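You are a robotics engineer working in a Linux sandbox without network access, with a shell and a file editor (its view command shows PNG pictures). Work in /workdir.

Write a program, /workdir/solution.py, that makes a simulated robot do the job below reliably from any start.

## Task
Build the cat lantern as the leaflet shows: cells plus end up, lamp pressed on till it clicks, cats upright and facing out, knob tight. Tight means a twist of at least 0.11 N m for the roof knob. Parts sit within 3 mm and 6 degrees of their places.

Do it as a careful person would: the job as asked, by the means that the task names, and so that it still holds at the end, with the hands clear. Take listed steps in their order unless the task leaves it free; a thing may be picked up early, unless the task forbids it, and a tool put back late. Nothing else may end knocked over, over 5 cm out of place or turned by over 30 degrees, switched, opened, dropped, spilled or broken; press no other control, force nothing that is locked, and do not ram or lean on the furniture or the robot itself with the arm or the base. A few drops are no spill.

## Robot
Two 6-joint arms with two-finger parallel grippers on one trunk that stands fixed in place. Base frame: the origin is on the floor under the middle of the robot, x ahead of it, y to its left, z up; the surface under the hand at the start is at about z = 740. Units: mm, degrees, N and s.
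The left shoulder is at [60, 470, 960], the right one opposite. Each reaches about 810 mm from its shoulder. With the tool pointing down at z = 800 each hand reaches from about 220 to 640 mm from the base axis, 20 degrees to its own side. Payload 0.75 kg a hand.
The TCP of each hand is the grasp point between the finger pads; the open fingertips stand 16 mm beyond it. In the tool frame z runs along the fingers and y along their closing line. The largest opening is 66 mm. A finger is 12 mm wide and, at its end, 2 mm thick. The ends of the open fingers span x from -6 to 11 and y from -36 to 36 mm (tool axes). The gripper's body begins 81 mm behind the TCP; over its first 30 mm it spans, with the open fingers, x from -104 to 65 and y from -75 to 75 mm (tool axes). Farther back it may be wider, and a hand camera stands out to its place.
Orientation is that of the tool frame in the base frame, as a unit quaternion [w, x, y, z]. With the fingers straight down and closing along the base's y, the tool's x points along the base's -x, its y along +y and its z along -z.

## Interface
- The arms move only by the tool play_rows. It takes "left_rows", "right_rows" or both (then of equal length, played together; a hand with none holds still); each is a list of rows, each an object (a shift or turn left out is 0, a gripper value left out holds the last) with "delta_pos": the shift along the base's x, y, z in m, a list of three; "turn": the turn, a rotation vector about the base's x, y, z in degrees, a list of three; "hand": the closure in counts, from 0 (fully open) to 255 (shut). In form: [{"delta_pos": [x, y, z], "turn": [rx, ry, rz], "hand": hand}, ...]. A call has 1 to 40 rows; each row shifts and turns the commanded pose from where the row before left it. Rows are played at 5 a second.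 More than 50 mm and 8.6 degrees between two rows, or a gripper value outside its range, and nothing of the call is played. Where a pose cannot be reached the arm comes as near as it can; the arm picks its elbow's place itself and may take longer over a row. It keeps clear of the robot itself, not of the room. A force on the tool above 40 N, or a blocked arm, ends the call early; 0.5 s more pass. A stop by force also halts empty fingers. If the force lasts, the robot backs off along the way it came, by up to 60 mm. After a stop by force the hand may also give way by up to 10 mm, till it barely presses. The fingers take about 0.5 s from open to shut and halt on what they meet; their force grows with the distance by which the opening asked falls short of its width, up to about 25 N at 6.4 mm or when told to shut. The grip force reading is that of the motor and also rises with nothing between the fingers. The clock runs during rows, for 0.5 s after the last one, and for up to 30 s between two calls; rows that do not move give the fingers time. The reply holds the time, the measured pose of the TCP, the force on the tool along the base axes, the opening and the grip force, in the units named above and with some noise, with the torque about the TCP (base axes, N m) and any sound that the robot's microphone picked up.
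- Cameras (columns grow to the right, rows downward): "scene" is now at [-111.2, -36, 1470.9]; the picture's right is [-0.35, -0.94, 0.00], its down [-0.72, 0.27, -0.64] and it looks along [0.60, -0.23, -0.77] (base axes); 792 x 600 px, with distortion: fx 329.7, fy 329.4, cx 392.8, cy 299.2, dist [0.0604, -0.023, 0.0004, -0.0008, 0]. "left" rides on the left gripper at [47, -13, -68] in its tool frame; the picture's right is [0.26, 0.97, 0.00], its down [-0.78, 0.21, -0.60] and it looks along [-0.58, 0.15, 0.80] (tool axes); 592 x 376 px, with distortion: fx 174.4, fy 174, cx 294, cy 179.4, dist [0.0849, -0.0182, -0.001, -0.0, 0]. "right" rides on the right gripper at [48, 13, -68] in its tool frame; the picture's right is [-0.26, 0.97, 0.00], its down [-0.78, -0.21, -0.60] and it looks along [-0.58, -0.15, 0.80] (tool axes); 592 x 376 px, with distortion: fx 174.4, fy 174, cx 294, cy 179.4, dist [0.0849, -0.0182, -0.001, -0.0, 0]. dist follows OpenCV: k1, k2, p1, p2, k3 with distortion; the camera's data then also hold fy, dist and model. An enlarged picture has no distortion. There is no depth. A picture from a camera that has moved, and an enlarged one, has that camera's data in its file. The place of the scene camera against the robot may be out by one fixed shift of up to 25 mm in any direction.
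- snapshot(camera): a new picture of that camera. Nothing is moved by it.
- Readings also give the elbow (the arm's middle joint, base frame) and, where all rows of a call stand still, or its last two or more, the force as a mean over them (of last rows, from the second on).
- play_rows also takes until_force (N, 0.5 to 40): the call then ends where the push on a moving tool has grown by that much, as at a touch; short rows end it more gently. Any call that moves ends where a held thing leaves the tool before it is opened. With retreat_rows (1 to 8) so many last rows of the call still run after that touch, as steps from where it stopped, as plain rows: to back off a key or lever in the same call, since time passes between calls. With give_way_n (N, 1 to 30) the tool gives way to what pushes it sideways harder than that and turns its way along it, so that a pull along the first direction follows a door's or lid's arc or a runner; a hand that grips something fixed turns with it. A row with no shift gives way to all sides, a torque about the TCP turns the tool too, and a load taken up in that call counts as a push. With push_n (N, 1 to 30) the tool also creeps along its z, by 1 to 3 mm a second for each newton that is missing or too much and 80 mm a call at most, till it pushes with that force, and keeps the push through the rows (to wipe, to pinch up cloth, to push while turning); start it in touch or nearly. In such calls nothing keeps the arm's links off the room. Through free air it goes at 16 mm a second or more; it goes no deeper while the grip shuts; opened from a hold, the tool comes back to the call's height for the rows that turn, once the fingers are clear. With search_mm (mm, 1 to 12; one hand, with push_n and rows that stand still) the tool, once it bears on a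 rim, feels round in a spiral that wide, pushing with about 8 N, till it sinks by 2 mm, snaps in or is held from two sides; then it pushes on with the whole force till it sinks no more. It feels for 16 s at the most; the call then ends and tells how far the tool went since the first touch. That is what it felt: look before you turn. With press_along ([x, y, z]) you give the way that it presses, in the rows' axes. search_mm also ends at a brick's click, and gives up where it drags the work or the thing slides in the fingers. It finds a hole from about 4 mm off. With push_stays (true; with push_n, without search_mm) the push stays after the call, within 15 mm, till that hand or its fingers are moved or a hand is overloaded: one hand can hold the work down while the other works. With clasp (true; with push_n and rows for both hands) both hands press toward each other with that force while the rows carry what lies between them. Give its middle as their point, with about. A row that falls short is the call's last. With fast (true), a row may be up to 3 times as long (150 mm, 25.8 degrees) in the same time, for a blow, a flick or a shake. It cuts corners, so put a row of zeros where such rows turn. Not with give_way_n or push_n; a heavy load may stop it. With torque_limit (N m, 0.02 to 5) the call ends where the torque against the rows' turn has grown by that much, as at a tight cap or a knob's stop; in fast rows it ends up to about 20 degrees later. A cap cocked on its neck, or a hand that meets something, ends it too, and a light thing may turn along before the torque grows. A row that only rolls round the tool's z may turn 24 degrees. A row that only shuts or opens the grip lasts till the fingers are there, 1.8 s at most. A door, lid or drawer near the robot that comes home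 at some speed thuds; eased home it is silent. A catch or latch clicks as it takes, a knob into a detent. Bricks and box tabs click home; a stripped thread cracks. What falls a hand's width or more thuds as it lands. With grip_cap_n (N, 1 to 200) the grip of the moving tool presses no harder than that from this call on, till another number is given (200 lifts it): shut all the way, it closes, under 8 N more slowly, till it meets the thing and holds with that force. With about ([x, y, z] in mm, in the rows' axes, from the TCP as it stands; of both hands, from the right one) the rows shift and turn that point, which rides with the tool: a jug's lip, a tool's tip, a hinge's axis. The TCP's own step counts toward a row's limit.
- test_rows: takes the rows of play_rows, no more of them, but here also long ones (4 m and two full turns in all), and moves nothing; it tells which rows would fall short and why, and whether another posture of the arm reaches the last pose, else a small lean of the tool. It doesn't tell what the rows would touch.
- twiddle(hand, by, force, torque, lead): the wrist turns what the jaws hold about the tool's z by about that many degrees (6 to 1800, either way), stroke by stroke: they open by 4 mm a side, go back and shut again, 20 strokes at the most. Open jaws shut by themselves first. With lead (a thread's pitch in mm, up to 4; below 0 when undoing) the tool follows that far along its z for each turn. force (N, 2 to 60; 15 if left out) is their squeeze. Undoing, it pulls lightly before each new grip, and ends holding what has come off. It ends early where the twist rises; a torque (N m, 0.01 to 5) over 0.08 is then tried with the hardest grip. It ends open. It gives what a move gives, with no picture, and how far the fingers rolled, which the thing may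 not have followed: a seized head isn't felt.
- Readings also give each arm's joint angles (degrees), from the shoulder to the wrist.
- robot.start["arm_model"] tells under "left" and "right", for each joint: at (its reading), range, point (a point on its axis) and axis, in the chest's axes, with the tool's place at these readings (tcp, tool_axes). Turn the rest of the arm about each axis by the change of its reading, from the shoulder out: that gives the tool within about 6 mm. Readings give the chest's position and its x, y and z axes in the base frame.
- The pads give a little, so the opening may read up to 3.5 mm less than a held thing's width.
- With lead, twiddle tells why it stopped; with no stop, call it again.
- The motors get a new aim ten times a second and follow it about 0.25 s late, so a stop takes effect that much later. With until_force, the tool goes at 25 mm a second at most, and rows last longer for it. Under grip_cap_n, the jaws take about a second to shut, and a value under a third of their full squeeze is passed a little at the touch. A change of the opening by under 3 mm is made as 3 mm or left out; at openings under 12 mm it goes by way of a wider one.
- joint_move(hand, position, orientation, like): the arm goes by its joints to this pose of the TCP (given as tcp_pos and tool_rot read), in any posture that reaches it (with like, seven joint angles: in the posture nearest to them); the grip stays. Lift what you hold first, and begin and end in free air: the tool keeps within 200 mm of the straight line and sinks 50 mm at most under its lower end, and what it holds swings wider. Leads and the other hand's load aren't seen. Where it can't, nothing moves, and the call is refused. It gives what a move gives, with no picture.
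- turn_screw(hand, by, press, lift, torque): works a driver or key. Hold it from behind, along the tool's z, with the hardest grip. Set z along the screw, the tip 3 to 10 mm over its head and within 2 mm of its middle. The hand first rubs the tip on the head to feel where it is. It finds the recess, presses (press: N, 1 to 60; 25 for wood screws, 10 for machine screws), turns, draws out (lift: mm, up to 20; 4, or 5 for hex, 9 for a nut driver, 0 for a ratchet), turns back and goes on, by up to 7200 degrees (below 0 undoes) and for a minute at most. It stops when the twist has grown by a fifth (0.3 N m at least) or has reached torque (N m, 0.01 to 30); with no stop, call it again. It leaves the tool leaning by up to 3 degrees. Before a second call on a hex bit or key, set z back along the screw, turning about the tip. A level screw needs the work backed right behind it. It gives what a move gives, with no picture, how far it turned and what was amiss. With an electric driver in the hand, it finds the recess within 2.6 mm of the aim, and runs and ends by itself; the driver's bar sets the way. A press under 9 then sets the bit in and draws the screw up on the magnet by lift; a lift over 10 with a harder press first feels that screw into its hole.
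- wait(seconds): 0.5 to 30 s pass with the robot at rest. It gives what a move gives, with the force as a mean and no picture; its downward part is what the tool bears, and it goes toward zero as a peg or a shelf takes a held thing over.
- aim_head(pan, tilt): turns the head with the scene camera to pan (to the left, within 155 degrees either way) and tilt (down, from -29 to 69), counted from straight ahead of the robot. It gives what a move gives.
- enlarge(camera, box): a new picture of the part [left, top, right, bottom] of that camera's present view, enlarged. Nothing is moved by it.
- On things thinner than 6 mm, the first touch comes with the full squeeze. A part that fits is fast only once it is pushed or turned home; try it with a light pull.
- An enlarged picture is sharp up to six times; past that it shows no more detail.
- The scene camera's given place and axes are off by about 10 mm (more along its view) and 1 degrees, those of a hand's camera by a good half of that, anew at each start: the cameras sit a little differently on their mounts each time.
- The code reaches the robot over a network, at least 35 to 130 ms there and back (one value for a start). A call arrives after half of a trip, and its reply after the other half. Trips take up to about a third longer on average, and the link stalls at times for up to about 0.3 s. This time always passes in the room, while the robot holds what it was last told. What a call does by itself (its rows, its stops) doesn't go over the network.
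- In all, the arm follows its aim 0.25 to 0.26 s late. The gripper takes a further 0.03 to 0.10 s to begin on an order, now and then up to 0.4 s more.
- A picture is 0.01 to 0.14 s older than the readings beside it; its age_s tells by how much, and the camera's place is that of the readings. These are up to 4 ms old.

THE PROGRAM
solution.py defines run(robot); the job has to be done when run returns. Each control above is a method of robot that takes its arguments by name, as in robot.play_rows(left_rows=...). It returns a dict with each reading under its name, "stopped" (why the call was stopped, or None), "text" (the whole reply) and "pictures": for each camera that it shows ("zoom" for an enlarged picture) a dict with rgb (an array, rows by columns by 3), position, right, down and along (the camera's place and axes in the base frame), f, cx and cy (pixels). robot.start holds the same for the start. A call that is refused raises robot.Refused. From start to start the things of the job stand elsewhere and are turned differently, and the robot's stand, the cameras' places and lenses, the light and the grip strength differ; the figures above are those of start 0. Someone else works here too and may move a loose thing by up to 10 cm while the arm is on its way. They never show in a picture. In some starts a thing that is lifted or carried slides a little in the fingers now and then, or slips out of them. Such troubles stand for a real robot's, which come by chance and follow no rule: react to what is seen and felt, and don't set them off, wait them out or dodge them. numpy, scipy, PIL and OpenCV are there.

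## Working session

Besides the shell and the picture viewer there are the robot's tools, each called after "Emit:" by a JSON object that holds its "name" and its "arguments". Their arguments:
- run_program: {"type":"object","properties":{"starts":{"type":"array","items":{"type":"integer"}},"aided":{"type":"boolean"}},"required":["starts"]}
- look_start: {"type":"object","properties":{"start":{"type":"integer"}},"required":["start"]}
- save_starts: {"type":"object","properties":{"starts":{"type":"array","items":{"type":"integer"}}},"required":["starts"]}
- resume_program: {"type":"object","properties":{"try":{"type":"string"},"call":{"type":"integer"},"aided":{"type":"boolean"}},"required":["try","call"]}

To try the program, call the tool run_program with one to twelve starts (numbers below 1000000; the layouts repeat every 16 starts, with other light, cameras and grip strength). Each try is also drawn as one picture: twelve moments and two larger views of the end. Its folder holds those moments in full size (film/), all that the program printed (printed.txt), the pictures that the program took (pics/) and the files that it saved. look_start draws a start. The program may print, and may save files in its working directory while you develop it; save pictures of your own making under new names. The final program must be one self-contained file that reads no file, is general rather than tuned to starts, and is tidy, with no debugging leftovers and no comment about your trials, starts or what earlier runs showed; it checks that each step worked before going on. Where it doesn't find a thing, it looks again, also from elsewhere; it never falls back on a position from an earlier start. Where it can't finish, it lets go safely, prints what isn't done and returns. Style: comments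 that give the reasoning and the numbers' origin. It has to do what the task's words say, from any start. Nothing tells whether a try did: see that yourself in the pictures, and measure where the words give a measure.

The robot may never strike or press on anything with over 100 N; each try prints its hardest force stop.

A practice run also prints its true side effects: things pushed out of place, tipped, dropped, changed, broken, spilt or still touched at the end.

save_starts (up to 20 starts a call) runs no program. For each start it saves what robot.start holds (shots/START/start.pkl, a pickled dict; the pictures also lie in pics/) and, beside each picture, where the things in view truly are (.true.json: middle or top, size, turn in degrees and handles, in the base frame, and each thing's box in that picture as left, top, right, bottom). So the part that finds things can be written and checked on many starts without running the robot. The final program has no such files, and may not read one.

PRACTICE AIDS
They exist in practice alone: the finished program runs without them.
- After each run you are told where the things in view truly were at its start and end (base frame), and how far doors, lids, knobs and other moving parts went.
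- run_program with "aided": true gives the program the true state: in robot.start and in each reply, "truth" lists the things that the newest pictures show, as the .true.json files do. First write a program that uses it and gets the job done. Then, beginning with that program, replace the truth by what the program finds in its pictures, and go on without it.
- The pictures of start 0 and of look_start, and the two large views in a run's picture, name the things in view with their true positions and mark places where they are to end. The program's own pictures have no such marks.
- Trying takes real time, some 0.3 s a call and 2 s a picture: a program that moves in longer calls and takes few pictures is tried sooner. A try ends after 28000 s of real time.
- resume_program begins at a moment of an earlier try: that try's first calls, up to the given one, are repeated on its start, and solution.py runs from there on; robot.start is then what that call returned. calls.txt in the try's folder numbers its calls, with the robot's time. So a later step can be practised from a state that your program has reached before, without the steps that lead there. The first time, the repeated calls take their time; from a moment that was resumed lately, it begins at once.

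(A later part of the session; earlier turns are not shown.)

```bash
cd /workdir && cat src/00* 2>/dev/null; cat src/10_geometry.py src/20_shapes.py src/25_gripper.py
```

```text
import cv2
import numpy as np
from scipy.spatial import cKDTree
from scipy.spatial.transform import Rotation

# ---------------------------------------------------------------- poses
# A pose is a 4x4 matrix in mm.  A small change of one is a 6-vector in its own
# axes: a shift in mm, then a turn in degrees.

X, Y, Z = np.eye(3)
RAD = np.pi / 180
norm = np.linalg.norm


def unit(v):
    return v / np.maximum(norm(v, axis=-1, keepdims=True), 1e-12)


def turn(vector):
    """The rotation matrix of a rotation vector in degrees."""
    return cv2.Rodrigues(np.asarray(vector, float) * RAD)[0]


def turn_of(R):
    return Rotation.from_matrix(R[:3, :3]).as_rotvec(degrees=True)


def pose(p=(0, 0, 0), R=None):
    T = np.eye(4)
    T[:3, 3] = p
    if R is not None:
        T[:3, :3] = R
    return T


def at(x=0, y=0, z=0, yaw=0):
    return pose((x, y, z), turn(Z * yaw))


def inv(T):
    return pose(-T[:3, :3].T @ T[:3, 3], T[:3, :3].T)


def carry(T, points):
    return np.asarray(points, float) @ T[:3, :3].T + T[:3, 3]


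def nudged(T, change):
    return T @ pose(change[:3], turn(change[3:]))


def change_of(A, B):
    """The change that nudges pose A into pose B."""
    D = inv(A) @ B
    return np.r_[D[:3, 3], turn_of(D)]


def shifted(T, shift):
    return pose(T[:3, 3] + shift, T[:3, :3])


def spread(shift, angle):
    """The covariance of a pose from its standard deviations in mm and degrees."""
    return np.diag(np.r_[np.ones(3) * shift, np.ones(3) * angle] ** 2)


def transfer(T):
    """The matrix that turns a change of a frame into that of a frame fixed to it at T."""
    A = np.zeros((6, 6))
    A[:3, :3] = A[3:, 3:] = T[:3, :3].T
    A[:3, 3:] = T[:3, :3].T @ np.cross(np.eye(3), T[:3, 3]).T * RAD
    return A


def heading(angle):
    return np.array([np.cos(angle * RAD), np.sin(angle * RAD), 0])


def bearing(v):
    return np.arctan2(v[1], v[0]) / RAD


def wrapped(angle, period=360):
    return (angle + period / 2) % period - period / 2


def angle_between(a, b):
    return np.arccos(np.clip(unit(a) @ unit(b), -1, 1)) / RAD


# ---------------------------------------------------------------- shapes

class Shape:
    """A surface: triangles with their colours, and the edges that may show in a picture."""

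    def __init__(self, triangles, colours, edges, normals, sharp):
        self.triangles, self.colours = triangles, colours
        self.edges, self.normals, self.sharp = edges, normals, sharp
        corners = triangles.reshape(-1, 3)
        self.low, self.high = corners.min(0), corners.max(0)
        self.middle = (self.low + self.high) / 2
        self.radius = norm(corners - self.middle, axis=1).max()

    def moved(self, T):
        return Shape(carry(T, self.triangles), self.colours, carry(T, self.edges),
                     self.normals @ T[:3, :3].T, self.sharp)

    def around(self, count, phase=0):
        return joined(*(self.moved(at(yaw=phase + k * 360 / count)) for k in range(count)))


def joined(*shapes):
    return Shape(*(np.concatenate([getattr(s, name) for s in shapes])
                   for name in ('triangles', 'colours', 'edges', 'normals', 'sharp')))


def loft(layers, colour):
    """The closed surface through outlines given as (corners, z).

    Corners run anticlockwise; layers go up the outside and down into any hollow.
    colour is one RGB value, or one for each band from the bottom cap to the top cap.
    """
    rings = [np.c_[outline, np.full(len(outline), z)] for outline, z in layers]
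    rings = np.array([rings[0] * 0 + rings[0].mean(0), *rings, rings[-1] * 0 + rings[-1].mean(0)])
    ahead = np.roll(rings, -1, axis=1)
    a, b, c, d = rings[:-1], ahead[:-1], ahead[1:], rings[1:]
    normal = unit(np.cross(c - a, d - b))
    paint = np.broadcast_to(np.reshape(colour, (-1, 1, 3)), a.shape).astype(float)
    triangles = np.concatenate([np.stack([a, b, c], 2)[1:], np.stack([a, c, d], 2)[:-1]])
    colours = np.concatenate([paint[1:], paint[:-1]])
    edges = np.concatenate([np.stack([a, b], 2)[1:], np.stack([a, d], 2)[1:-1]]).reshape(-1, 2, 3)
    normals = np.concatenate([np.stack([normal[:-1], normal[1:]], 2),
                              np.stack([np.roll(normal, 1, axis=1), normal], 2)[1:-1]]).reshape(-1, 2, 3)
    # Faces that meet at over 35 degrees, or differ in colour, show their edge from any side.
    sharp = (normals[:, 0] * normals[:, 1]).sum(1) < np.cos(35 * RAD)
    sharp[:paint[1:, :, 0].size] |= (paint[1:] != paint[:-1]).any(2).ravel()
    return Shape(triangles.reshape(-1, 3, 3), colours.reshape(-1, 3), edges, normals, sharp)


def polygon(count, radius, phase=0):
    return radius * np.array([heading(phase + k * 360 / count)[:2] for k in range(count)])


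def rectangle(x, y):
    return np.array([[x, y], [-x, y], [-x, -y], [x, -y]]) / 2


def lathe(profile, colour, count=24, phase=0):
    return loft([(polygon(count, r, phase), z) for r, z in profile], colour)


def block(x, y, z0, z1, colour):
    return loft([(rectangle(x, y), z0), (rectangle(x, y), z1)], colour)
# ---------------------------------------------------------------- the kit
# Sizes are measured in enlarged pictures of the parts, to about 0.1 mm.  The board's frame has
# its origin on the board under the middle of the lantern's base, x away from the robot, z up.

BROWN, GREY, BLACK, WOOD = (150, 80, 50), (70, 65, 65), (25, 20, 18), (215, 180, 115)
CREAM, ORANGE, STEEL, WHITE = (215, 200, 175), (245, 150, 40), (170, 160, 150), (240, 235, 230)
BLUE, GOLD, AMBER, YELLOW = (40, 40, 110), (210, 160, 50), (235, 170, 100), (240, 220, 100)

BOARD_X, BOARD_Y, TABLE_Z = 135, 369, -14    # half sizes; the table lies one board's thickness lower
CORNER = 54.0                                # from the lantern's middle to a post
SILL = 20.6                                  # height of the sockets and of the sills between them
CUP = 15.5                                   # from the middle to a cell's cup
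POST_HOLDERS = [(-7.8 + 55 * i, 122 + 50 * j) for i in range(3) for j in range(2)]
PANEL_RACKS = [(-7.8 + 55 * i, 245 + 80 * j) for i in range(3) for j in range(2)]
CELL_RINGS = [(-88, 245 + 45 * i) for i in range(3)]
FRAME_REST = (66, -170, 9)


def triangle(flat, apex):
    """A triangle with cut corners, one of them toward -x, by its sides' distances from the middle."""
    y = (apex - flat / 2) / np.sin(60 * RAD)
    return np.array([turn(Z * 120 * k) @ [flat, side * y, 0] for k in range(3) for side in (-1, 1)])[:, :2]


def rib(bevel):
    """The outline of one of a post's three ribs, which lies toward -x between two grooves."""
    radius, groove = 8.5 - bevel, 1.85 + bevel
    lip = np.arcsin(groove / radius) / RAD
    outer = [radius * heading(a) for a in np.linspace(120 + lip, 240 - lip, 5)]
    return np.array(outer + [turn(Z * 240) @ [3.3, -groove, 0], turn(Z * 120) @ [3.3, groove, 0]])[:, :2]


BASE = joined(
    lathe([(69, 0), (69, 7.1), (68, 8)], BROWN, 6, 30),
    block(6, 42, 8, SILL - 0.1, BROWN).moved(at(CORNER * np.cos(30 * RAD))).around(6),
    loft([(triangle(7.25, 9.25), 8), (triangle(7.25, 9.25), SILL), (triangle(4.95, 6.95), SILL),
          (triangle(4.05, 6.05), SILL - 1.2), (triangle(4.05, 6.05), 8.5)], BROWN).moved(at(CORNER)).around(6, 30),
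    lathe([(9.47, 8), (9.47, 26.5), (8.4, 26.5), (7.45, 25.5), (7.45, 8.5)], BROWN).moved(at(CUP)).around(3),
    lathe([(4, 8), (4, 65.5), (3, 66.6)], STEEL, 16))
BOARD = joined(
    block(2 * BOARD_X, 2 * BOARD_Y, TABLE_Z, 0, WOOD),
    block(8.8, 27.6, 0, 7.6, GREY).moved(at(63.4)).around(3),
    *(lathe([(10.4, 0), (10.4, 12.6), (8.3, 12.6), (8.3, 0.5)], GREY, 16).moved(at(*p)) for p in CELL_RINGS),
    *(lathe([(9.9, 0), (9.9, 12.5), (7.5, 12.5), (7.5, 0.5)], GREY, 16).moved(at(*p)) for p in POST_HOLDERS),
    *(loft([(rectangle(10.6, 54.7), 0), (rectangle(10.6, 54.7), 12), (rectangle(4, 47.7), 12),
            (rectangle(4, 47.7), 0.5)], GREY).moved(at(*p)) for p in PANEL_RACKS))
POST = joined(
    loft([(triangle(2.7, 4.7), 0), (triangle(3.7, 5.7), 1), (triangle(3.7, 5.7), 11.5)], BLACK),
    loft([(rib(0), 11.5), (rib(0), 83.2), (rib(0.9), 84.2)], BLACK).around(3),
    lathe([(3.8, 11.5), (3.8, 84.2)], BLACK, 6, 30),
    lathe([(2.95, 84.2), (2.95, 89.4), (1.35, 91)], BLACK, 12))
PANEL = block(3, 46.5, 0, 70.7, CREAM)
FRAME = joined(
    block(10, 38.5, 0.8, 7.7, ORANGE).moved(at(CORNER * np.cos(30 * RAD))).around(6),
    lathe([(9.05, 0.8), (9.05, 8), (4.7, 8), (3.4, 6.7), (3.4, 1)], ORANGE, 16).moved(at(CORNER)).around(6, 30))
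CELL = lathe([(7, 0), (7, 35), (7, 49), (2.6, 49), (2.6, 50)], [BLUE, BLUE, WHITE, WHITE, STEEL, STEEL])
LAMP = lathe([(23.5, 0), (23.5, 8), (11, 8), (11, 16), (5, 16), (5, 18)], WHITE, 32)
DIFFUSER = lathe([(13.5, 0), (13.5, 16), (12, 18)], AMBER)
KNOB = lathe([(10, 0), (10, 8), (13.5, 8), (13.5, 17), (8, 22)], GOLD)
ROOF = joined(lathe([(68, 3), (68, 6), (15.6, 34), (15.6, 47)], BROWN, 6, 30), lathe([(4, 47), (4, 56)], STEEL, 12))
# ---------------------------------------------------------------- the robot and the room
# The hand is measured in the scene camera's pictures and given in the tool's frame.

def slab(x0, x1, y0, y1):
    return np.array([[x1, y1], [x0, y1], [x0, y0], [x1, y0]], float)


def box(x0, x1, y0, y1, z0, z1):
    return loft([(slab(x0, x1, y0, y1), z0), (slab(x0, x1, y0, y1), z1)], GREY)


def finger(way):
    """A finger whose tip touches y = 0, from sections (z, x from, x to, y from, y to)."""
    sections = [(-78, -15, 21, 7, 32), (-56, -27, 25, 7.4, 33), (-42, -22.8, 20, 6, 27.7), (16, -1.6, 8.5, 0, 1.7)]
    return loft([(slab(x0, x1, *sorted((way * y0, way * y1))), z) for z, x0, x1, y0, y1 in sections], GREY)


FINGERS = [finger(1), finger(-1)]
# The rail, the wrist, the housing and its stalk on the back of the hand, and the hand's camera.
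PALMS = {side: joined(box(-20, 22, -75, 75, -111, -75), box(-28, 28, -28, 28, -200, -111),
                      box(-106, -55, -23, 23, -142, -92), box(-55, -20, -18, 18, -135, -88),
                      box(34, 66, y - 15, y + 15, -92, -60)) for side, y in (('left', -13), ('right', 13))}
LOWER_ARM = box(-42, 42, -34, 34, -300, 22)
PINCH = np.array([3.4, 0, 11])                   # the middle of the pads, 5 mm behind the tips
DECK = box(-150, 180, -620, 620, 700, 835)       # the plate that the arms stand on, in the robot's frame
# The leaflet leans back behind the board; this wedge holds it wherever it is put.
LEAFLET = loft([(slab(138 + z / 2, 400, -330, 330), z) for z in range(0, 300, 20)], WHITE)
```

```bash
cd /workdir && cat src/30_vision.py src/35_plan_view.py
```

```text
# ---------------------------------------------------------------- seeing
# Poses are measured by laying the edges of the shapes over those of a picture.

class Frame:
    """An uncertain pose in a parent frame (the board, if none), and the shape that stands there."""

    def __init__(self, T, cov=None, parent=None, shape=None):
        self.T, self.cov, self.parent, self.shape = T, cov, parent, shape

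    def place(self):
        return self.T if self.parent is None else self.parent.place() @ self.T

    def rides_on(self, other):
        return self is other or self.parent is not None and self.parent.rides_on(other)

    def attach(self, parent):
        self.T = self.place() if parent is None else inv(parent.place()) @ self.place()
        self.parent = parent


class View:
    """An enlarged picture (these have no distortion) and the frame of its camera."""

    def __init__(self, picture, camera):
        self.camera = camera
        self.f, self.centre = picture['f'], np.array([picture['cx'], picture['cy']])
        self.rgb = np.asarray(picture['rgb'], np.float32)
        self.size = np.array(self.rgb.shape[1::-1])
        self.smooth = cv2.GaussianBlur(self.rgb, (0, 0), 0.9)
        self.gx = cv2.Sobel(self.smooth, cv2.CV_32F, 1, 0, scale=1 / 8)
        self.gy = cv2.Sobel(self.smooth, cv2.CV_32F, 0, 1, scale=1 / 8)
        # Most pixels lie on no edge, so the median slope is the camera's grain.
        self.faint = max(2.0, 2.5 * np.median(np.hypot(self.gx[::3, ::3], self.gy[::3, ::3])))
        self.distances = None

    def pixels(self, points):
        """Where points given in the camera's axes show."""
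        return points[..., :2] / np.maximum(points[..., 2:], 1e-6) * self.f + self.centre

    def project(self, points):
        return self.pixels(carry(inv(self.camera.place()), points))

    def rays(self, pixels):
        flat = (np.asarray(pixels, float) - self.centre) / self.f
        return np.concatenate([flat, np.ones_like(flat[..., :1])], -1)

    def on_level(self, pixels, z):
        """The points at height z that these pixels show."""
        T = self.camera.place()
        way = self.rays(pixels) @ T[:3, :3].T
        return T[:3, 3] + way * ((z - T[2, 3]) / way[..., 2:])

    def inside(self, pixels, border=4):
        return ((pixels > border) & (pixels < self.size - 1 - border)).all(-1)

    def read(self, image, pixels):
        grid = np.asarray(pixels, np.float32).reshape(len(pixels), -1, 2)
        values = cv2.remap(image, grid, None, cv2.INTER_LINEAR, borderMode=cv2.BORDER_REPLICATE)
        return values.reshape(*np.shape(pixels)[:-1], -1)

    def edge_distances(self):
        """For each of 8 directions, every pixel's distance to the nearest edge that faces that way."""
        if self.distances is None:
            best = np.argmax(self.gx ** 2 + self.gy ** 2, 2)[..., None]
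            gx, gy = (np.take_along_axis(g, best, 2)[..., 0] for g in (self.gx, self.gy))
            found = cv2.Canny((gx * 16).astype(np.int16), (gy * 16).astype(np.int16),
                              16 * self.faint, 16 * 1.8 * self.faint, L2gradient=True) > 0
            way = np.arctan2(gy, gx) * (8 / np.pi)
            self.distances = np.array([cv2.distanceTransform(
                (~found | (np.abs(wrapped(way - k, 8)) > 0.9)).astype(np.uint8), cv2.DIST_L2, 3)
                for k in range(8)])
        return self.distances

    def surfaces(self, things):
        """The triangles that face the camera within its view, in its axes, and whose they are."""
        back = inv(self.camera.place())
        low, high = self.rays([[0, 0], self.size])[:, :2]
        found, owners = [np.zeros((0, 3, 3))], [np.zeros((0, 2), int)]
        for k, thing in enumerate(things):
            t = carry(back @ thing.place(), thing.shape.triangles)
            out = (t[..., :2] < low * t[..., 2:]).all(1) | (t[..., :2] > high * t[..., 2:]).all(1)
            keep = np.flatnonzero(~out.any(1))
            keep = keep[(np.cross(t[keep, 0], t[keep, 1]) * t[keep, 2]).sum(1) < 0]
            found.append(t[keep])
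            owners.append(np.c_[np.full(len(keep), k), keep])
        return np.concatenate(found), np.concatenate(owners)

    def covered(self, things):
        """A picture that is 1 where these things show."""
        mask = np.zeros(self.size[::-1], np.uint8)
        for corners in self.surfaces(things)[0]:
            kept = []
            for a, b in zip(corners, np.roll(corners, -1, axis=0)):
                kept += [a] if a[2] > 5 else []
                kept += [a + (b - a) * (5 - a[2]) / (b[2] - a[2])] if (a[2] > 5) != (b[2] > 5) else []
            if kept:
                cv2.fillConvexPoly(mask, np.round(self.pixels(np.array(kept))).astype(np.int32), 1)
        return mask

    def cast(self, triangles, pixels):
        """The depth of the nearest of these triangles at each pixel, and its index (-1 for none)."""
        rays = self.rays(pixels).astype(np.float32)
        sides = np.cross(triangles, np.roll(triangles, -1, axis=1))
        volume = (sides[:, 0] * triangles[:, 2]).sum(1)
        walls = unit(sides).astype(np.float32)
        depth, index = np.full(len(rays), np.inf), np.full(len(rays), -1)
        for start in range(0, len(rays), 1000):
            i, j = np.nonzero(np.logical_and.reduce([rays[start:start + 1000] @ walls[:, k].T <= 0
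                                                     for k in range(3)]))
            i += start
            far = volume[j] / np.minimum((rays[i] * sides[j].sum(1)).sum(1), -1e-9)
            order = np.argsort(-far)
            depth[i[order]], index[i[order]] = far[order], j[order]
        return depth, index


class Outline:
    """Points along those edges of some things that a view should show."""

    def __init__(self, view, things, others, most=700):
        self.view, self.things = view, things
        back = inv(view.camera.place())
        ends, owner = [], []
        for k, thing in enumerate(things):
            T, shape = back @ thing.place(), thing.shape
            e = carry(T, shape.edges)
            facing = ((shape.normals @ T[:3, :3].T) * unit(e[:, :1])).sum(2) < 0
            shows = (facing[:, 0] != facing[:, 1]) | (shape.sharp & facing.any(1))
            ends.append(e[shows & (e[..., 2].max(1) > 20)])
            owner.append(np.full(len(ends[-1]), k))
        ends, owner = np.concatenate(ends), np.concatenate(owner)
        # Cut edges short 20 mm before the camera, then space points evenly in the picture.
        for a, b in ((0, 1), (1, 0)):
            near = ends[:, a, 2] < 20
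            part = (20 - ends[near, a, 2:]) / (ends[near, b, 2:] - ends[near, a, 2:])
            ends[near, a] += part * (ends[near, b] - ends[near, a])
        px = view.pixels(ends)
        length = norm(px[:, 1] - px[:, 0], axis=1)
        length[(px < 0).all(1).any(1) | (px > view.size).all(1).any(1)] = 0
        total = np.cumsum(length)
        along = np.arange(2, total[-1] if len(total) else 0, 4.0)
        edge = np.searchsorted(total, along)
        part = (1 - (total[edge] - along) / length[edge])[:, None]
        pixels = px[edge, 0] * (1 - part) + px[edge, 1] * part
        keep = np.flatnonzero(view.inside(pixels, 6))
        keep = keep[::1 + len(keep) // (2 * most)]
        edge, part, pixels = edge[keep], part[keep], pixels[keep]
        depth = 1 / ((1 - part[:, 0]) / ends[edge, 0, 2] + part[:, 0] / ends[edge, 1, 2])
        solid = things + [t for t in others if t not in things]
        front = view.cast(view.surfaces(solid)[0], pixels)[0]
        keep = np.flatnonzero(front > depth - 0.3)
        edge = edge[keep]
        self.pixels, self.owner = pixels[keep], owner[edge]
        self.points = view.rays(self.pixels) * depth[keep, None]
        self.normal = unit(px[edge, 1] - px[edge, 0]) @ [[0, 1], [-1, 0]]
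        # An edge is found to about 0.4 pixel, and the shapes are true to about 0.1 mm.
        self.noise = np.hypot(0.4, 0.1 * view.f / depth[keep])

    def motion(self, free):
        """How each point moves in the picture with a change of the free frames: points x 2 x 6n."""
        view, p = self.view, self.points
        lens = np.zeros((len(p), 2, 3))
        lens[:, 0, 0] = lens[:, 1, 1] = view.f / p[:, 2]
        lens[:, :, 2] = -view.f * p[:, :2] / p[:, 2:] ** 2
        columns = []
        for frame in free:
            T = inv(view.camera.place()) @ frame.place()
            sign = np.array([int(t.rides_on(frame)) for t in self.things]) - view.camera.rides_on(frame)
            swing = np.cross(T[:3, :3].T, (p - T[:3, 3])[:, None]).transpose(0, 2, 1) * RAD
            columns.append(np.concatenate([lens @ T[:3, :3], lens @ swing], 2) * sign[self.owner, None, None])
        return np.concatenate(columns, 2)

    def candidates(self, reach):
        """The three clearest edges across each point: their offsets in pixels and their weights."""
        view, steps = self.view, np.arange(-reach - 1, reach + 2)
        spots = self.pixels[:, None] + steps[:, None] * self.normal[:, None]
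        n, gx, gy = self.normal[:, None, None], view.read(view.gx, spots), view.read(view.gy, spots)
        across = norm(gx * n[..., 0] + gy * n[..., 1], axis=2) / 1.5
        aslant = norm(gx * n[..., 1] - gy * n[..., 0], axis=2) / 1.5
        a, b, c = across[:, :-2], across[:, 1:-1], across[:, 2:]
        peak = (b > a) & (b >= c) & (b > view.faint) & (aslant[:, 1:-1] < 0.6 * b)
        offset = steps[1:-1] + 0.5 * (a - c) / np.minimum(a - 2 * b + c, -1e-6) * peak
        weight = peak * b / (b + 3 * view.faint)
        best = np.argsort(-weight, 1)[:, :3]
        return np.take_along_axis(offset, best, 1), np.take_along_axis(weight, best, 1)

    def agreement(self):
        """Which points have an edge of the picture right under them."""
        if not len(self.pixels):
            return np.zeros(0, bool)
        offset, weight = self.candidates(4)
        return ((weight > 0) & (np.abs(offset) < 0.8 + 1.5 * self.noise[:, None])).any(1)


def block_diagonal(blocks):
    M = np.zeros((6 * len(blocks),) * 2)
    for k, b in enumerate(blocks):
        M[6 * k:6 * k + 6, 6 * k:6 * k + 6] = b
    return M


def search(outlines, free, cov):
    """The change, within the reach of cov, that brings the outlines nearest to edges of the pictures.

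    Many guesses are scored, and the best ones bred, while the tolerated distance shrinks.
    """
    random = np.random.default_rng(0)
    root = np.linalg.cholesky(cov)
    picks = [slice(None, None, 1 + len(o.pixels) // 220) for o in outlines]
    moves = [o.motion(free)[pick] @ root for o, pick in zip(outlines, picks)]
    flat = np.concatenate(moves).reshape(-1, len(cov))
    power, axes = np.linalg.eigh(flat.T @ flat / len(flat))
    swing = np.sqrt(np.maximum(power, 1e-9))
    tolerance = 1.5
    while np.prod(np.maximum(1, 2.5 * swing / tolerance)) > 3000:
        tolerance *= 1.15
    guesses = random.standard_normal((4000, len(cov))) * 1.25 * (swing > 0.3 * tolerance)
    guesses[0] = 0
    while True:
        score = -0.004 * (guesses ** 2).sum(1)
        for o, pick, move in zip(outlines, picks, moves):
            distances = o.view.edge_distances()
            way = np.round(np.arctan2(o.normal[pick, 1], o.normal[pick, 0]) * 8 / np.pi).astype(int) % 8
            u, v = (np.clip(np.float32(guesses) @ np.float32(move[:, k] @ axes).T + o.pixels[pick, k] + 0.5,
                            0, o.view.size[k] - 1).astype(np.int32) for k in (0, 1))
            near = distances[way, v, u] / tolerance
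            score += (1 / (1 + near * near)).sum(1) / (len(flat) / 2)
        best = guesses[np.argsort(-score)[:50]]
        if tolerance <= 1.5:
            return root @ axes @ best[0]
        jitter = np.minimum(0.7 * tolerance / swing, 0.4)
        guesses = np.r_[best, np.repeat(best, 24, 0) + random.standard_normal((1200, len(cov))) * jitter]
        tolerance = max(1.5, 0.7 * tolerance)


def fit(views, things, free, others, wide=True):
    """Moves the free frames till the things lie on the pictures' edges, within their covariances.

    Returns the share of the outline that agrees, the number of its points and the new covariances.
    """
    first = [frame.T for frame in free]
    cov = block_diagonal([frame.cov for frame in free])
    prior = np.linalg.inv(cov)
    information = prior
    for reach in ((0,) if wide else ()) + (6, 3):
        outlines = [o for o in (Outline(view, things, others) for view in views) if len(o.pixels) > 5]
        if not outlines:
            return 0.0, 0, [frame.cov for frame in free]
        if reach == 0:
            step = search(outlines, free, cov)
        else:
            J = np.concatenate([(o.motion(free) * o.normal[..., None]).sum(1) for o in outlines])
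            offset, weight = (np.concatenate(c) for c in zip(*(o.candidates(reach) for o in outlines)))
            noise = np.concatenate([o.noise for o in outlines])[:, None]
            gone = np.concatenate([change_of(T, frame.T) for T, frame in zip(first, free)])
            step = np.zeros(len(cov))
            for slack in np.geomspace(reach / 2.5, reach / 8, 7):
                miss = offset - (J @ step)[:, None]
                like = weight * np.exp(-0.5 * miss ** 2 / (slack ** 2 + noise ** 2))
                # Neighbouring points err alike, so about eight of them count as one.
                share = like / (like.sum(1, keepdims=True) + 0.15) / noise ** 2 / 8
                information = prior + (J * share.sum(1)[:, None]).T @ J
                step = np.linalg.solve(information, J.T @ (share * offset).sum(1) - prior @ gone)
        for k, frame in enumerate(free):
            frame.T = nudged(frame.T, step[6 * k:6 * k + 6])
    agree = ((weight > 0) & (np.abs(offset - (J @ step)[:, None]) < 0.6 + 1.5 * noise)).any(1)
    after = np.linalg.inv(information)
    return agree.mean(), len(agree), [after[k:k + 6, k:k + 6] for k in range(0, len(after), 6)]
# ---------------------------------------------------------------- finding the board from far off

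def drawn_flat(eye, things, corner, size, step):
    """The things as seen from eye, thrown onto the board's plane: rows along y, step mm a pixel."""
    image = np.zeros((size[1], size[0], 3), np.float32)
    triangles = np.concatenate([carry(t.place(), t.shape.triangles) for t in things])
    colours = np.concatenate([t.shape.colours for t in things])
    rays = triangles - eye
    shown = np.flatnonzero(((np.cross(rays[:, 0], rays[:, 1]) * rays[:, 2]).sum(1) < 0)
                           & (rays[..., 2].max(1) < -20))
    spots = (eye - rays * eye[2] / np.minimum(rays[..., 2:], -20))[..., :2]
    spots = np.round((spots - corner) / step * 16).astype(np.int32)
    for k in shown[np.argsort(triangles[shown, :, 2].mean(1))]:
        cv2.fillConvexPoly(image, spots[k], colours[k].tolist(), cv2.LINE_8, 4)
    return image


def contrast(image, valid, blur):
    """How each pixel's colour stands out from its surroundings, whatever the light."""
    weight = valid[..., None].astype(np.float32)
    level = np.log(image + 30) * weight
    around = cv2.GaussianBlur(level, (0, 0), blur) / (cv2.GaussianBlur(weight, (0, 0), blur)[..., None] + 1e-3)
    return np.tanh(2 * (level - around)) * weight


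def board_offset(view, things, covers, reach, yaws):
    """The shift and turn in the board's plane that take a camera to its place, and the match (0 to 1).

    The picture is thrown onto that plane, and a drawing of the things is slid over it.
    """
    step, half = 3, np.array([BOARD_X, BOARD_Y])
    drawing = drawn_flat(view.camera.place()[:3, 3], things, -half, 2 * half // step, step)
    pattern = contrast(drawing, drawing.any(2), 10)
    size = 2 * (half + reach) // step
    grid = np.stack([*np.meshgrid(np.arange(size[0]), np.arange(size[1])), np.zeros(size[::-1])], -1)
    grid = grid * step - [*(half + reach), 0]
    covered = view.covered(covers)
    best = (-1, None)
    for yaw in yaws:
        pixels = view.project(carry(at(yaw=yaw), grid))
        valid = view.inside(pixels) & (view.read(covered, pixels)[..., 0] == 0)
        seen = contrast(view.read(view.smooth, pixels), valid, 10)
        power = cv2.matchTemplate(np.float32(valid), (pattern ** 2).sum(2), cv2.TM_CCORR)
        clutter = cv2.matchTemplate((seen ** 2).sum(2), np.ones_like(pattern[..., 0]), cv2.TM_CCORR)
        score = cv2.matchTemplate(seen, pattern, cv2.TM_CCORR) / np.sqrt(
            np.maximum(power, 0.2 * (pattern ** 2).sum()) * np.maximum(clutter, 1))
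        _, top, _, spot = cv2.minMaxLoc(score)
        if top > best[0]:
            best = (top, inv(at(yaw=yaw) @ at(*(np.array(spot) * step - reach))))
    return best[1], best[0]


def register(view, frame, things, others, reach):
    """Moves a frame that bears a camera, from up to reach mm off, till its picture fits the things."""
    offset, match = board_offset(view, things, others, reach, range(-9, 10, 3))
    frame.T = offset @ frame.T
    # What is left after that is mostly a swing of the camera about the board's middle.
    J = transfer(frame.T)
    frame.cov = J @ spread((3, 3, 8), 2) @ J.T
    for _ in range(2):
        agree, count, (cov,) = fit([view], things, [frame], others)
        frame.cov = 0.1 * frame.cov + cov
    frame.cov = cov
    return agree if match > 0.25 else 0
```

```bash
cd /workdir && cat src/40_arm.py src/45_hand.py src/50_room.py src/60_bench.py
```

```text
# ---------------------------------------------------------------- kinematics
# Lengths as in robot.start["arm_model"].  Joints: waist, shoulder, elbow, forearm roll, wrist
# pitch, wrist roll.  The limits keep some degrees from the joints' ends, from a straight elbow
# (11 degrees) and from a straight wrist, where the robot's own solver might change posture.

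UPPER_ARM, FOREARM, HAND = np.array([59.55, 0, 300]), 300, 199.744
LOWEST = np.array([-120, -60, 26, -160, 10, -168])
HIGHEST = np.array([120, 66, 160, 160, 120, 168])


def about(axis, angle):
    """Rotation matrices about the coordinate axis 0, 1 or 2, for any number of angles."""
    c, s = np.cos(np.asarray(angle) * RAD), np.sin(np.asarray(angle) * RAD)
    R = np.zeros(c.shape + (3, 3))
    i, j = (axis + 1) % 3, (axis + 2) % 3
    R[..., axis, axis], R[..., i, i], R[..., j, j], R[..., i, j], R[..., j, i] = 1, c, c, -s, s
    return R


def chain(q):
    """The tool's pose in the shoulder's frame, and a point and the axis of each joint."""
    R = [about(2, q[0])]
    for axis, angle in zip((1, 1, 2, 1, 2), q[1:]):
        R.append(R[-1] @ about(axis, angle))
    elbow = R[1] @ UPPER_ARM
    wrist = elbow + R[2][:, 2] * FOREARM
    points = np.array([0 * Z, 0 * Z, elbow, wrist, wrist, wrist])
    axes = np.array([r[:, k] for r, k in zip(R, (2, 1, 1, 2, 1, 2))])
    return pose(wrist + R[5][:, 2] * HAND, R[5]), points, axes


def leverage(q, point):
    """How a point on the tool shifts (mm) and turns (degrees) with a degree of each joint: 6 x 6."""
    _, points, axes = chain(q)
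    return np.c_[np.cross(axes, point - points) * RAD, axes].T


def joints_for(T):
    """The joints, elbow up, that give these tool poses; a straight elbow where out of reach."""
    wrist = T[..., :3, 3] - T[..., :3, 2] * HAND
    upper, crank = norm(UPPER_ARM), np.arctan2(UPPER_ARM[0], UPPER_ARM[2])
    bend = np.arccos(np.clip(((wrist ** 2).sum(-1) - upper ** 2 - FOREARM ** 2) / (2 * upper * FOREARM), -1, 1))
    lean = (np.arctan2(norm(wrist[..., :2], axis=-1), wrist[..., 2])
            - np.arctan2(FOREARM * np.sin(bend), upper + FOREARM * np.cos(bend)))
    waist = np.arctan2(wrist[..., 1], wrist[..., 0])
    M = np.swapaxes(about(2, waist / RAD) @ about(1, (lean + bend) / RAD), -1, -2) @ T[..., :3, :3]
    return np.stack([waist, lean - crank, bend + crank, np.arctan2(M[..., 1, 2], M[..., 0, 2]),
                     np.arccos(np.clip(M[..., 2, 2], -1, 1)), np.arctan2(M[..., 2, 1], -M[..., 2, 0])], -1) / RAD


def room_in_joints(q):
    return np.minimum(q - LOWEST, HIGHEST - q).min(-1)


def weight_on_joints(q):
    """The torques (N m) of the arm's own weight, from the masses of a ViperX 300's links."""
    T, points, axes = chain(q)
    elbow, wrist = points[2:4]
    masses = ((1, 0.79, 0.68 * elbow), (2, 0.32, elbow + 0.35 * (wrist - elbow)),
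              (3, 0.41, elbow + 0.84 * (wrist - elbow)), (4, 0.115, wrist + 45 * T[:3, 2]),
              (5, 0.6, wrist + 120 * T[:3, 2] - 12 * T[:3, 0]))
    return sum(kg * 0.00981 * (np.cross(Z, middle - points) * axes).sum(1) * (np.arange(6) <= link)
               for link, kg, middle in masses)
# ---------------------------------------------------------------- an arm

SAG = np.array([0, 0.13, 0.17, 0.8, 0.8, 0.8])       # degrees that a joint gives per N m
PLAY = np.array([0.2, 0.8, 0.45, 0.2, 0.22, 0.2])    # degrees that friction leaves it behind its command
WIDEST = 66.0
# What is unknown of an arm at first: the zeros of its joints, its shoulder's place against the
# board (as far as the scene camera is off) and its camera's place on the hand.
DOUBT = np.array([0.6, 0.6, 0.6, 2.5, 2.5, 2.5, 15, 15, 5, 0.3, 0.3, 1.5, 5, 5, 5, 0.6, 0.6, 0.6])
SCATTER = spread(0.4, 0.15)                          # what a calibrated arm is still off by


def quaternion_pose(position, q):
    return pose(position, Rotation.from_quat(np.roll(q, -1)).as_matrix())


def camera_pose(picture):
    axes = np.array([picture['right'], picture['down'], picture['along']]).T
    return pose(picture['position'], Rotation.from_matrix(axes).as_matrix())


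class Arm:
    """An arm, its calibration against the board, and moves that allow for its soft joints."""

    def __init__(self, robot, side):
        self.robot, self.side = robot, side
        self.sign = 1 if side == 'left' else -1
        self.shoulder = at(60, 470 * self.sign, 960)
        self.stand = self.shoulder
        self.errors, self.doubt, self.sightings = np.zeros(18), np.diag(DOUBT ** 2), []
        self.local = np.eye(4)
        self.tool = Frame(np.eye(4))
        self.lens = inv(self.reading(robot.start)) @ camera_pose(robot.start['pictures'][side])
        self.camera = Frame(self.lens, parent=self.tool)
        self.fingers = [Frame(np.eye(4), parent=self.tool, shape=shape) for shape in FINGERS]
        self.forearm = Frame(np.eye(4), shape=LOWER_ARM)
        self.body = [*self.fingers, Frame(np.eye(4), parent=self.tool, shape=PALMS[side]), self.forearm]
        self.read(robot.start)
        self.bias, self.play = np.zeros(6), PLAY.copy()
        self.sent = chain(self.q - SAG * weight_on_joints(self.q))[0]

    def reading(self, reply):
        return quaternion_pose(reply[self.side + '_tcp_pos'], reply[self.side + '_tool_rot'])

    def read(self, reply):
        """Takes the readings.  Joint angles and tool pose are both rounded, so they are averaged."""
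        q = np.delete(reply[self.side + '_joint angles'], 2) * np.array([-self.sign, 1, 1] * 2)
        q[5] *= -self.sign
        T, told = chain(q)[0], inv(self.shoulder) @ self.reading(reply)
        J = leverage(q, T[:3, 3])
        miss = np.r_[told[:3, 3] - T[:3, 3], turn_of(told @ inv(T))]
        self.q = q + np.linalg.solve(J.T @ J + 2 * np.eye(6), J.T @ miss)
        self.width = reply[self.side + '_gripper_width']
        self.force = np.array(reply[self.side + '_ft_force'])
        self.update()

    def update(self):
        self.tool.T = self.tool_at(self.q)
        self.camera.T = nudged(self.lens, self.errors[12:])
        for finger, way in zip(self.fingers, (1, -1)):
            finger.T = at(y=way * self.width / 2)
        self.forearm.T = self.tool.T @ self.wrist(self.q)

    def wrist(self, q):
        """The forearm's end in the tool's frame."""
        q = q + self.errors[:6]
        return pose(-HAND * Z, about(2, -q[5]) @ about(1, -q[4]))

    def base(self):
        return self.local @ nudged(self.stand, self.errors[6:12])

    def tool_at(self, q):
        """Where the tool truly is, in the board's frame, at these joint readings."""
        return self.base() @ chain(q + self.errors[:6])[0]

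    def joints(self, T):
        return joints_for(inv(self.base()) @ T) - self.errors[:6]

    def camera_at(self, q):
        """The camera's pose at these readings, and how it changes with each of the errors."""
        T = chain(q + self.errors[:6])[0] @ nudged(self.lens, self.errors[12:])
        J = np.kron(np.eye(2), T[:3, :3].T) @ leverage(q + self.errors[:6], T[:3, 3])
        return nudged(self.stand, self.errors[6:12]) @ T, np.c_[J, transfer(T), np.eye(6)]

    def tool_doubt(self):
        J = transfer(inv(self.camera.T)) @ self.camera_at(self.q)[1]
        return J @ self.doubt @ J.T + SCATTER

    def calibrate(self):
        """Adds the tool's pose as just measured, and finds the errors that explain all such poses."""
        J = transfer(self.camera.T)
        self.sightings.append((self.q, self.camera.place(), np.linalg.inv(J @ (self.tool.cov + SCATTER) @ J.T)))
        for _ in range(3):
            information, pull = np.diag(DOUBT ** -2), -self.errors / DOUBT ** 2
            for q, seen, weight in self.sightings:
                T, J = self.camera_at(q)
                miss = change_of(T, seen)
                weight = weight / (1 + miss @ weight @ miss / 12)
                information, pull = information + J.T @ weight @ J, pull + J.T @ weight @ miss
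            self.doubt = np.linalg.inv(information)
            self.errors = self.errors + self.doubt @ pull
        self.local = np.eye(4)
        self.update()

    def follow(self, path, learn=True, **options):
        """Moves through these joint readings, a row for each, and returns the last reply.

        Each joint is commanded ahead by its play.  The last row takes that back: a joint
        left straining against its friction would creep on.
        """
        path = np.array([self.q, *path])
        last = len(path) - 1
        commands = []
        for k in [*range(1, last + 1), last]:
            way = np.clip((path[min(k + 1, last)] - path[max(k - 2, 0)]) / 0.05, -1, 1)
            rest = path[k] - SAG * weight_on_joints(path[k]) + self.bias
            commands.append(rest + self.play * way)
        reply = self.send([chain(q)[0] for q in commands + [commands[-1], rest]], **options)
        if learn and not reply['stopped']:
            miss = np.clip(path[-1] - self.q, -1, 1) * (np.abs(way) > 0.9)
            self.bias += 0.55 * miss
            self.play = np.clip(self.play + 0.2 * miss * way, 0.5 * PLAY, 1.6 * PLAY)
        return reply

    def send(self, poses, **options):
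        """Plays rows that take the commanded pose through these poses of the shoulder's frame."""
        rows = []
        for T in poses:
            shift, swing = T[:3, 3] - self.sent[:3, 3], turn_of(T @ inv(self.sent))
            count = int(max(norm(shift) / 49, norm(swing) / 8.5)) + 1
            rows += [{'delta_pos': (shift / count / 1000).tolist(), 'turn': (swing / count).tolist()}] * count
            self.sent = T
        for start in range(0, len(rows), 40):
            reply = self.robot.play_rows(**{self.side + '_rows': rows[start:start + 40]}, **options)
            self.read(reply)
            if reply['stopped']:
                self.sent = chain(self.q - SAG * weight_on_joints(self.q) + self.bias)[0]
                break
        return reply

    def swing(self, stops):
        """Goes by the joints through these joint readings, nearly as fast as rows may."""
        path, q = [], self.q
        for goal in stops:
            probes = [chain(p)[0] for p in np.linspace(q, goal, 9)]
            steps = np.array([change_of(a, b) for a, b in zip(probes, probes[1:])])
            count = int(8 * max(norm(steps[:, :3], axis=1).max() / 42, norm(steps[:, 3:], axis=1).max() / 8)) + 1
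            path += list(np.linspace(q, goal, count + 1)[1:])
            q = goal
        # The last two rows are halved, so that the arm does not swing past its goal.
        before = ([self.q] + path)[-2]
        return self.follow(path[:-1] + [0.4 * before + 0.6 * q, 0.1 * before + 0.9 * q, q])

    def slide(self, T, pace=15, **options):
        """Goes straight to a tool pose, by pace mm a row."""
        change = change_of(self.tool.T, T)
        count = int(max(norm(change[:3]) / pace, norm(change[3:]) / 4)) + 1
        return self.follow([self.joints(nudged(self.tool.T, change * k / count)) for k in range(1, count + 1)],
                           **options)

    def grip(self, width):
        """Sets the opening; 0 shuts the fingers with their full force."""
        counts = int(np.clip(round(255 * (1 - width / WIDEST)), 0, 255))
        reply = self.robot.play_rows(**{self.side + '_rows': [{'hand': counts}]})
        self.read(reply)
        return reply
# ---------------------------------------------------------------- keeping clear

def sprinkled(shape, gap):
    """Points all over a shape, about gap mm apart."""
    points = []
    for a, b, c in shape.triangles:
        steps = np.linspace(0, 1, int(2 * max(norm(b - a), norm(c - a), norm(c - b)) / gap) + 2)
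        u, v = (w[np.add.outer(steps, steps) < 1.001, None] for w in np.meshgrid(steps, steps))
        points.append(a + u * (b - a) + v * (c - a))
    points = np.concatenate([shape.triangles.reshape(-1, 3), *points])
    return points[np.unique(np.floor(points / gap), axis=0, return_index=True)[1]]


TIP_POINTS = sprinkled(FINGERS[0], 3)
TIP_POINTS = TIP_POINTS[TIP_POINTS[:, 2] > -16]
ROOT_POINTS = sprinkled(FINGERS[0], 8)
ROOT_POINTS = ROOT_POINTS[ROOT_POINTS[:, 2] < -14]
PALM_POINTS = {side: sprinkled(shape, 12) for side, shape in PALMS.items()}
FOREARM_POINTS = sprinkled(LOWER_ARM, 22)


def hand_points(side, width):
    """Points on the fingers' ends, on their roots and on the rest of the hand."""
    pairs = [np.r_[p + Y * width / 2, p * [1, -1, 1] - Y * width / 2] for p in (TIP_POINTS, ROOT_POINTS)]
    return [*pairs, PALM_POINTS[side]]


class Room:
    """The height of what stands on the table, on a millimetre grid in the board's frame."""

    CORNER, SIZE = np.array([-480, -760]), (900, 1520)

    def __init__(self, things):
        heights = np.full(self.SIZE[::-1], TABLE_Z, np.float32)
        triangles = np.concatenate([carry(t.place(), t.shape.triangles) for t in things])
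        triangles = triangles[np.cross(triangles[:, 1] - triangles[:, 0], triangles[:, 2] - triangles[:, 0])[:, 2] > 1e-6]
        spots = np.round((triangles[..., :2] - self.CORNER) * 16).astype(np.int32)
        tops = triangles[..., 2].max(1)
        for k in np.argsort(tops):
            cv2.fillConvexPoly(heights, spots[k], float(tops[k]), cv2.LINE_8, 4)
        self.grown = {0: heights}

    def height(self, points, margin=0):
        """The greatest height within margin mm of each point."""
        if margin not in self.grown:
            less = max(m for m in self.grown if m < margin)
            disc = cv2.getStructuringElement(cv2.MORPH_ELLIPSE, (2 * (margin - less) + 1,) * 2)
            self.grown[margin] = cv2.dilate(self.grown[less], disc)
        u, v = (np.clip((points[..., k] - self.CORNER[k] + 0.5).astype(np.int32), 0, self.SIZE[k] - 1) for k in (0, 1))
        return self.grown[margin][v, u]

    def clear(self, poses, points, margin):
        """For each pose, whether these points of its frame stay margin mm from everything."""
        poses = poses.astype(np.float32)
        placed = np.float32(points) @ poses[:, :3, :3].transpose(0, 2, 1) + poses[:, None, :3, 3]
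        return (placed[..., 2] > self.height(placed, margin) + margin).all(1)

    def takes_hand(self, poses, side, width, margins):
        """For each tool pose, whether the fingers' ends, their roots and the palm keep their margins."""
        good = np.ones(len(poses), bool)
        for points, margin in zip(hand_points(side, width), margins):
            good[good] = self.clear(poses[good], points, margin)
        return good
# ---------------------------------------------------------------- looking and moving at the bench

class Trouble(Exception):
    """A step did not work."""


UPRIGHT = pose(R=turn(Y * 180))                  # the tool pointing straight down


def pointing(azimuth, tilt, roll=0):
    """The tool's axes when it leans out by tilt toward azimuth, rolled about its own z."""
    return about(2, azimuth) @ about(1, 180 - tilt) @ about(2, roll)


class Bench:
    """The robot, the board before it and the things that are known to be there."""

    def __init__(self, robot):
        self.robot = robot
        self.arms = [Arm(robot, 'right'), Arm(robot, 'left')]
        self.eye = Frame(np.eye(4))
        self.deck = Frame(np.eye(4), shape=DECK)
        self.board, self.base = Frame(at(), shape=BOARD), Frame(at(), shape=BASE)
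        self.parts = []

    def other(self, arm):
        return self.arms[arm is self.arms[0]]

    def solids(self):
        return [self.board, self.base, self.deck, *self.parts, *self.arms[0].body, *self.arms[1].body]

    def room(self, without=()):
        things = [p for p in self.parts if p.parent is None and p not in without]
        return Room([self.board, self.base, self.deck, Frame(at(), shape=LEAFLET), *things])

    def look(self, arm, points=None, most=6):
        """A picture from an arm's camera, or the scene camera, enlarged on these points."""
        name, camera = (arm.side, arm.camera) if arm else ('scene', self.eye)
        lens = self.robot.start['pictures'][name]
        size = np.array(lens['rgb'].shape[1::-1])
        middle, half = size / 2, size / 2
        if points is not None:
            seen = carry(inv(camera.place()), points)
            flat = np.clip(seen[:, :2] / np.maximum(seen[:, 2:], 1), -2, 2)
            pixels = flat * (1 + lens['dist'][0] * (flat ** 2).sum(1, keepdims=True)) * lens['f']
            pixels = np.clip(pixels + [lens['cx'], lens['cy']], 0, size)
            half = half * np.clip(((np.ptp(pixels, axis=0) + 12) / size).max(), 1 / most, 1)
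            middle = np.clip((pixels.min(0) + pixels.max(0)) / 2, half, size - half)
        reply = self.robot.enlarge(camera=name, box=np.round(np.r_[middle - half, middle + half]).astype(int).tolist())
        return View(reply['pictures']['zoom'], camera)

    def rest_joints(self, arm):
        """Beside the board's end and high over it, where the arm hides nothing from the scene camera."""
        return joints_for(pose((235, 20 * arm.sign, 110), pointing(0, 10)))

    def rest(self, arm):
        if np.abs(arm.q - self.rest_joints(arm)).max() > 3:
            self.travel(arm, self.rest_joints(arm))

    def passable(self, arm, path, room, crowd):
        """Whether the arm and what it holds keep clear along these joint readings."""
        poses = np.array([arm.tool_at(q) for q in path])
        tips, roots, palm = hand_points(arm.side, arm.width)
        load = [carry(p.T, p.points) for p in self.parts if p.parent is arm.tool]
        forearms = np.array([T @ arm.wrist(q) for T, q in zip(poses, path)])
        bodies = [(poses, np.concatenate([tips[::3], roots, *load]), 4), (poses, palm, 6), (forearms, FOREARM_POINTS, 10)]
        # Fast rows cut corners, so away from its ends the path needs a wider berth.
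        gone = norm(poses[:, None, :3, 3] - poses[[0, -1], :3, 3], axis=2).min(1)
        for frames, points, margin in bodies:
            if not (room.clear(frames[1:], points, margin).all() and room.clear(frames[gone > 45], points, 18).all()):
                return False
            placed = points[::3] @ frames[:, :3, :3].transpose(0, 2, 1) + frames[:, None, :3, 3]
            gaps = crowd.query(placed, distance_upper_bound=41)[0].min(1)
            if (gaps < np.clip(gone * 0.6, 10, 40))[1:].any():
                return False
        return True

    def travel(self, arm, goal):
        """Takes an arm to these joint readings: straight if it can, else over the things or round them."""
        room, other = self.room(), self.other(arm)
        crowd = cKDTree(np.concatenate(
            [carry(other.tool.T, np.concatenate(hand_points(other.side, other.width))),
             carry(other.forearm.T, FOREARM_POINTS),
             *(carry(p.place(), p.points) for p in self.parts if p.parent is other.tool)]))

        def moved(q, rise, back):
            T = arm.tool_at(q)
            for inward in range(0, 200, 15):
                near = arm.joints(shifted(T, Z * rise - T[:3, 2] * back - inward * heading(q[0])))
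                if near[2] > LOWEST[2]:
                    break
            return np.clip(near, LOWEST, HIGHEST)

        routes = [[goal]]
        for rise, back in ((50, 0), (0, 70), (100, 0), (50, 120), (160, 0)):
            first, last = moved(arm.q, rise, back), moved(goal, rise, back)
            routes += [[first, goal], [last, goal], [first, last, goal]]
        routes += [[first, self.rest_joints(arm), last, goal] for first, last, _ in routes[3::3]]
        for stops in routes:
            legs = zip([arm.q] + stops, stops)
            path = np.concatenate([np.linspace(a, b, int(np.abs((b - a) * [9, 9, 7, 4, 4, 2]).max() / 14) + 2) for a, b in legs])
            if self.passable(arm, path, room, crowd):
                #dbg dbg('travel',arm.side,len(stops),goal)
                if arm.swing(stops)['stopped']:
                    raise Trouble(f'the {arm.side} arm met something on its way')
                return
        raise Trouble(f'no clear way for the {arm.side} arm')

    def find_board(self):
        """Clears the view, and finds the board with the scene camera."""
        for arm in self.arms:
            arm.swing([self.rest_joints(arm)])
        self.robot.aim_head(pan=0, tilt=50)
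        for _ in range(3):
            picture = self.robot.enlarge(camera='scene', box=[132, 90, 660, 490])['pictures']['zoom']
            # The search spans 220 mm round the middle of both arms' reach, over a table 740 mm high.
            self.eye.T = at(-430, 60, TABLE_Z - 740) @ camera_pose(picture)
            things = [self.board, self.base, *self.parts]
            if register(View(picture, self.eye), self.eye, things, [], 220) > 0.45:
                break
        else:
            raise Trouble('the board with the kit is not in view')
        self.deck.T = self.eye.T @ inv(camera_pose(picture))
        self.deck.T = at(*self.deck.T[:2, 3], TABLE_Z - 740, bearing(self.deck.T[:, 0]))
        for arm in self.arms:
            arm.stand = self.deck.T @ arm.shoulder
            arm.update()

    def calibrate(self, arm):
        """Looks at the board with the wrist in several postures; returns the views."""
        things, views = [self.board, self.base, *self.parts], []
        aim = np.array([10, 190, 20] if arm.sign > 0 else [0, -40, 10])
        outward = bearing(aim - arm.stand[:3, 3])
        for aside, tilt, roll in ((0, 25, 0), (0, 45, 75), (50, 40, -20), (-45, 35, 10), (0, 15, -80), (0, 55, -10)):
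            R = pointing(outward + aside * arm.sign, tilt, roll)
            poses = np.array([pose(aim - R[:, 2] * far, R) for far in range(150, 330, 15)])
            good = (room_in_joints(arm.joints(poses)) > 0) & self.room().takes_hand(poses, arm.side, WIDEST, (60, 60, 60))
            if not good.any():
                continue
            self.travel(arm, arm.joints(poses[good][0]))
            view = self.look(arm, carry(pose(aim), np.r_[np.eye(3), -np.eye(3)] * [130, 130, 20]), most=1.6)
            if views:
                arm.tool.cov = arm.tool_doubt()
                agree, _, (arm.tool.cov,) = fit([view], things, [arm.tool], self.solids())
            else:
                agree = register(view, arm.tool, things, arm.body, 100)
            #dbg dbg('cal',arm.side,agree,change_of(arm.tool_at(arm.q),arm.tool.T)); keep(view,things,self.solids(),'cal')
            if agree > 0.45:
                view.camera = Frame(arm.camera.place())
                views.append(view)
                arm.calibrate()
            arm.update()
        if len(views) < 4:
            raise Trouble(f'the {arm.side} camera does not make out the board')
        self.deck.T = arm.base() @ inv(arm.shoulder)
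        return views

    def settle(self, arm, goal, point=PINCH, within=0.4, tries=5):
        """Corrects the tool's pose till a point of it is within so many mm of its aim, sideways."""
        for _ in range(tries + 1):
            miss = carry(goal, point) - carry(arm.tool.T, point)
            #dbg dbg('settle',miss,change_of(arm.tool.T,goal)[3:],arm.joints(goal)-arm.q)
            if norm(miss * [1, 1, 0.3]) < within and norm(change_of(arm.tool.T, goal)[3:]) < 0.6 or _ == tries:
                return norm(miss)
            arm.slide(goal)
```

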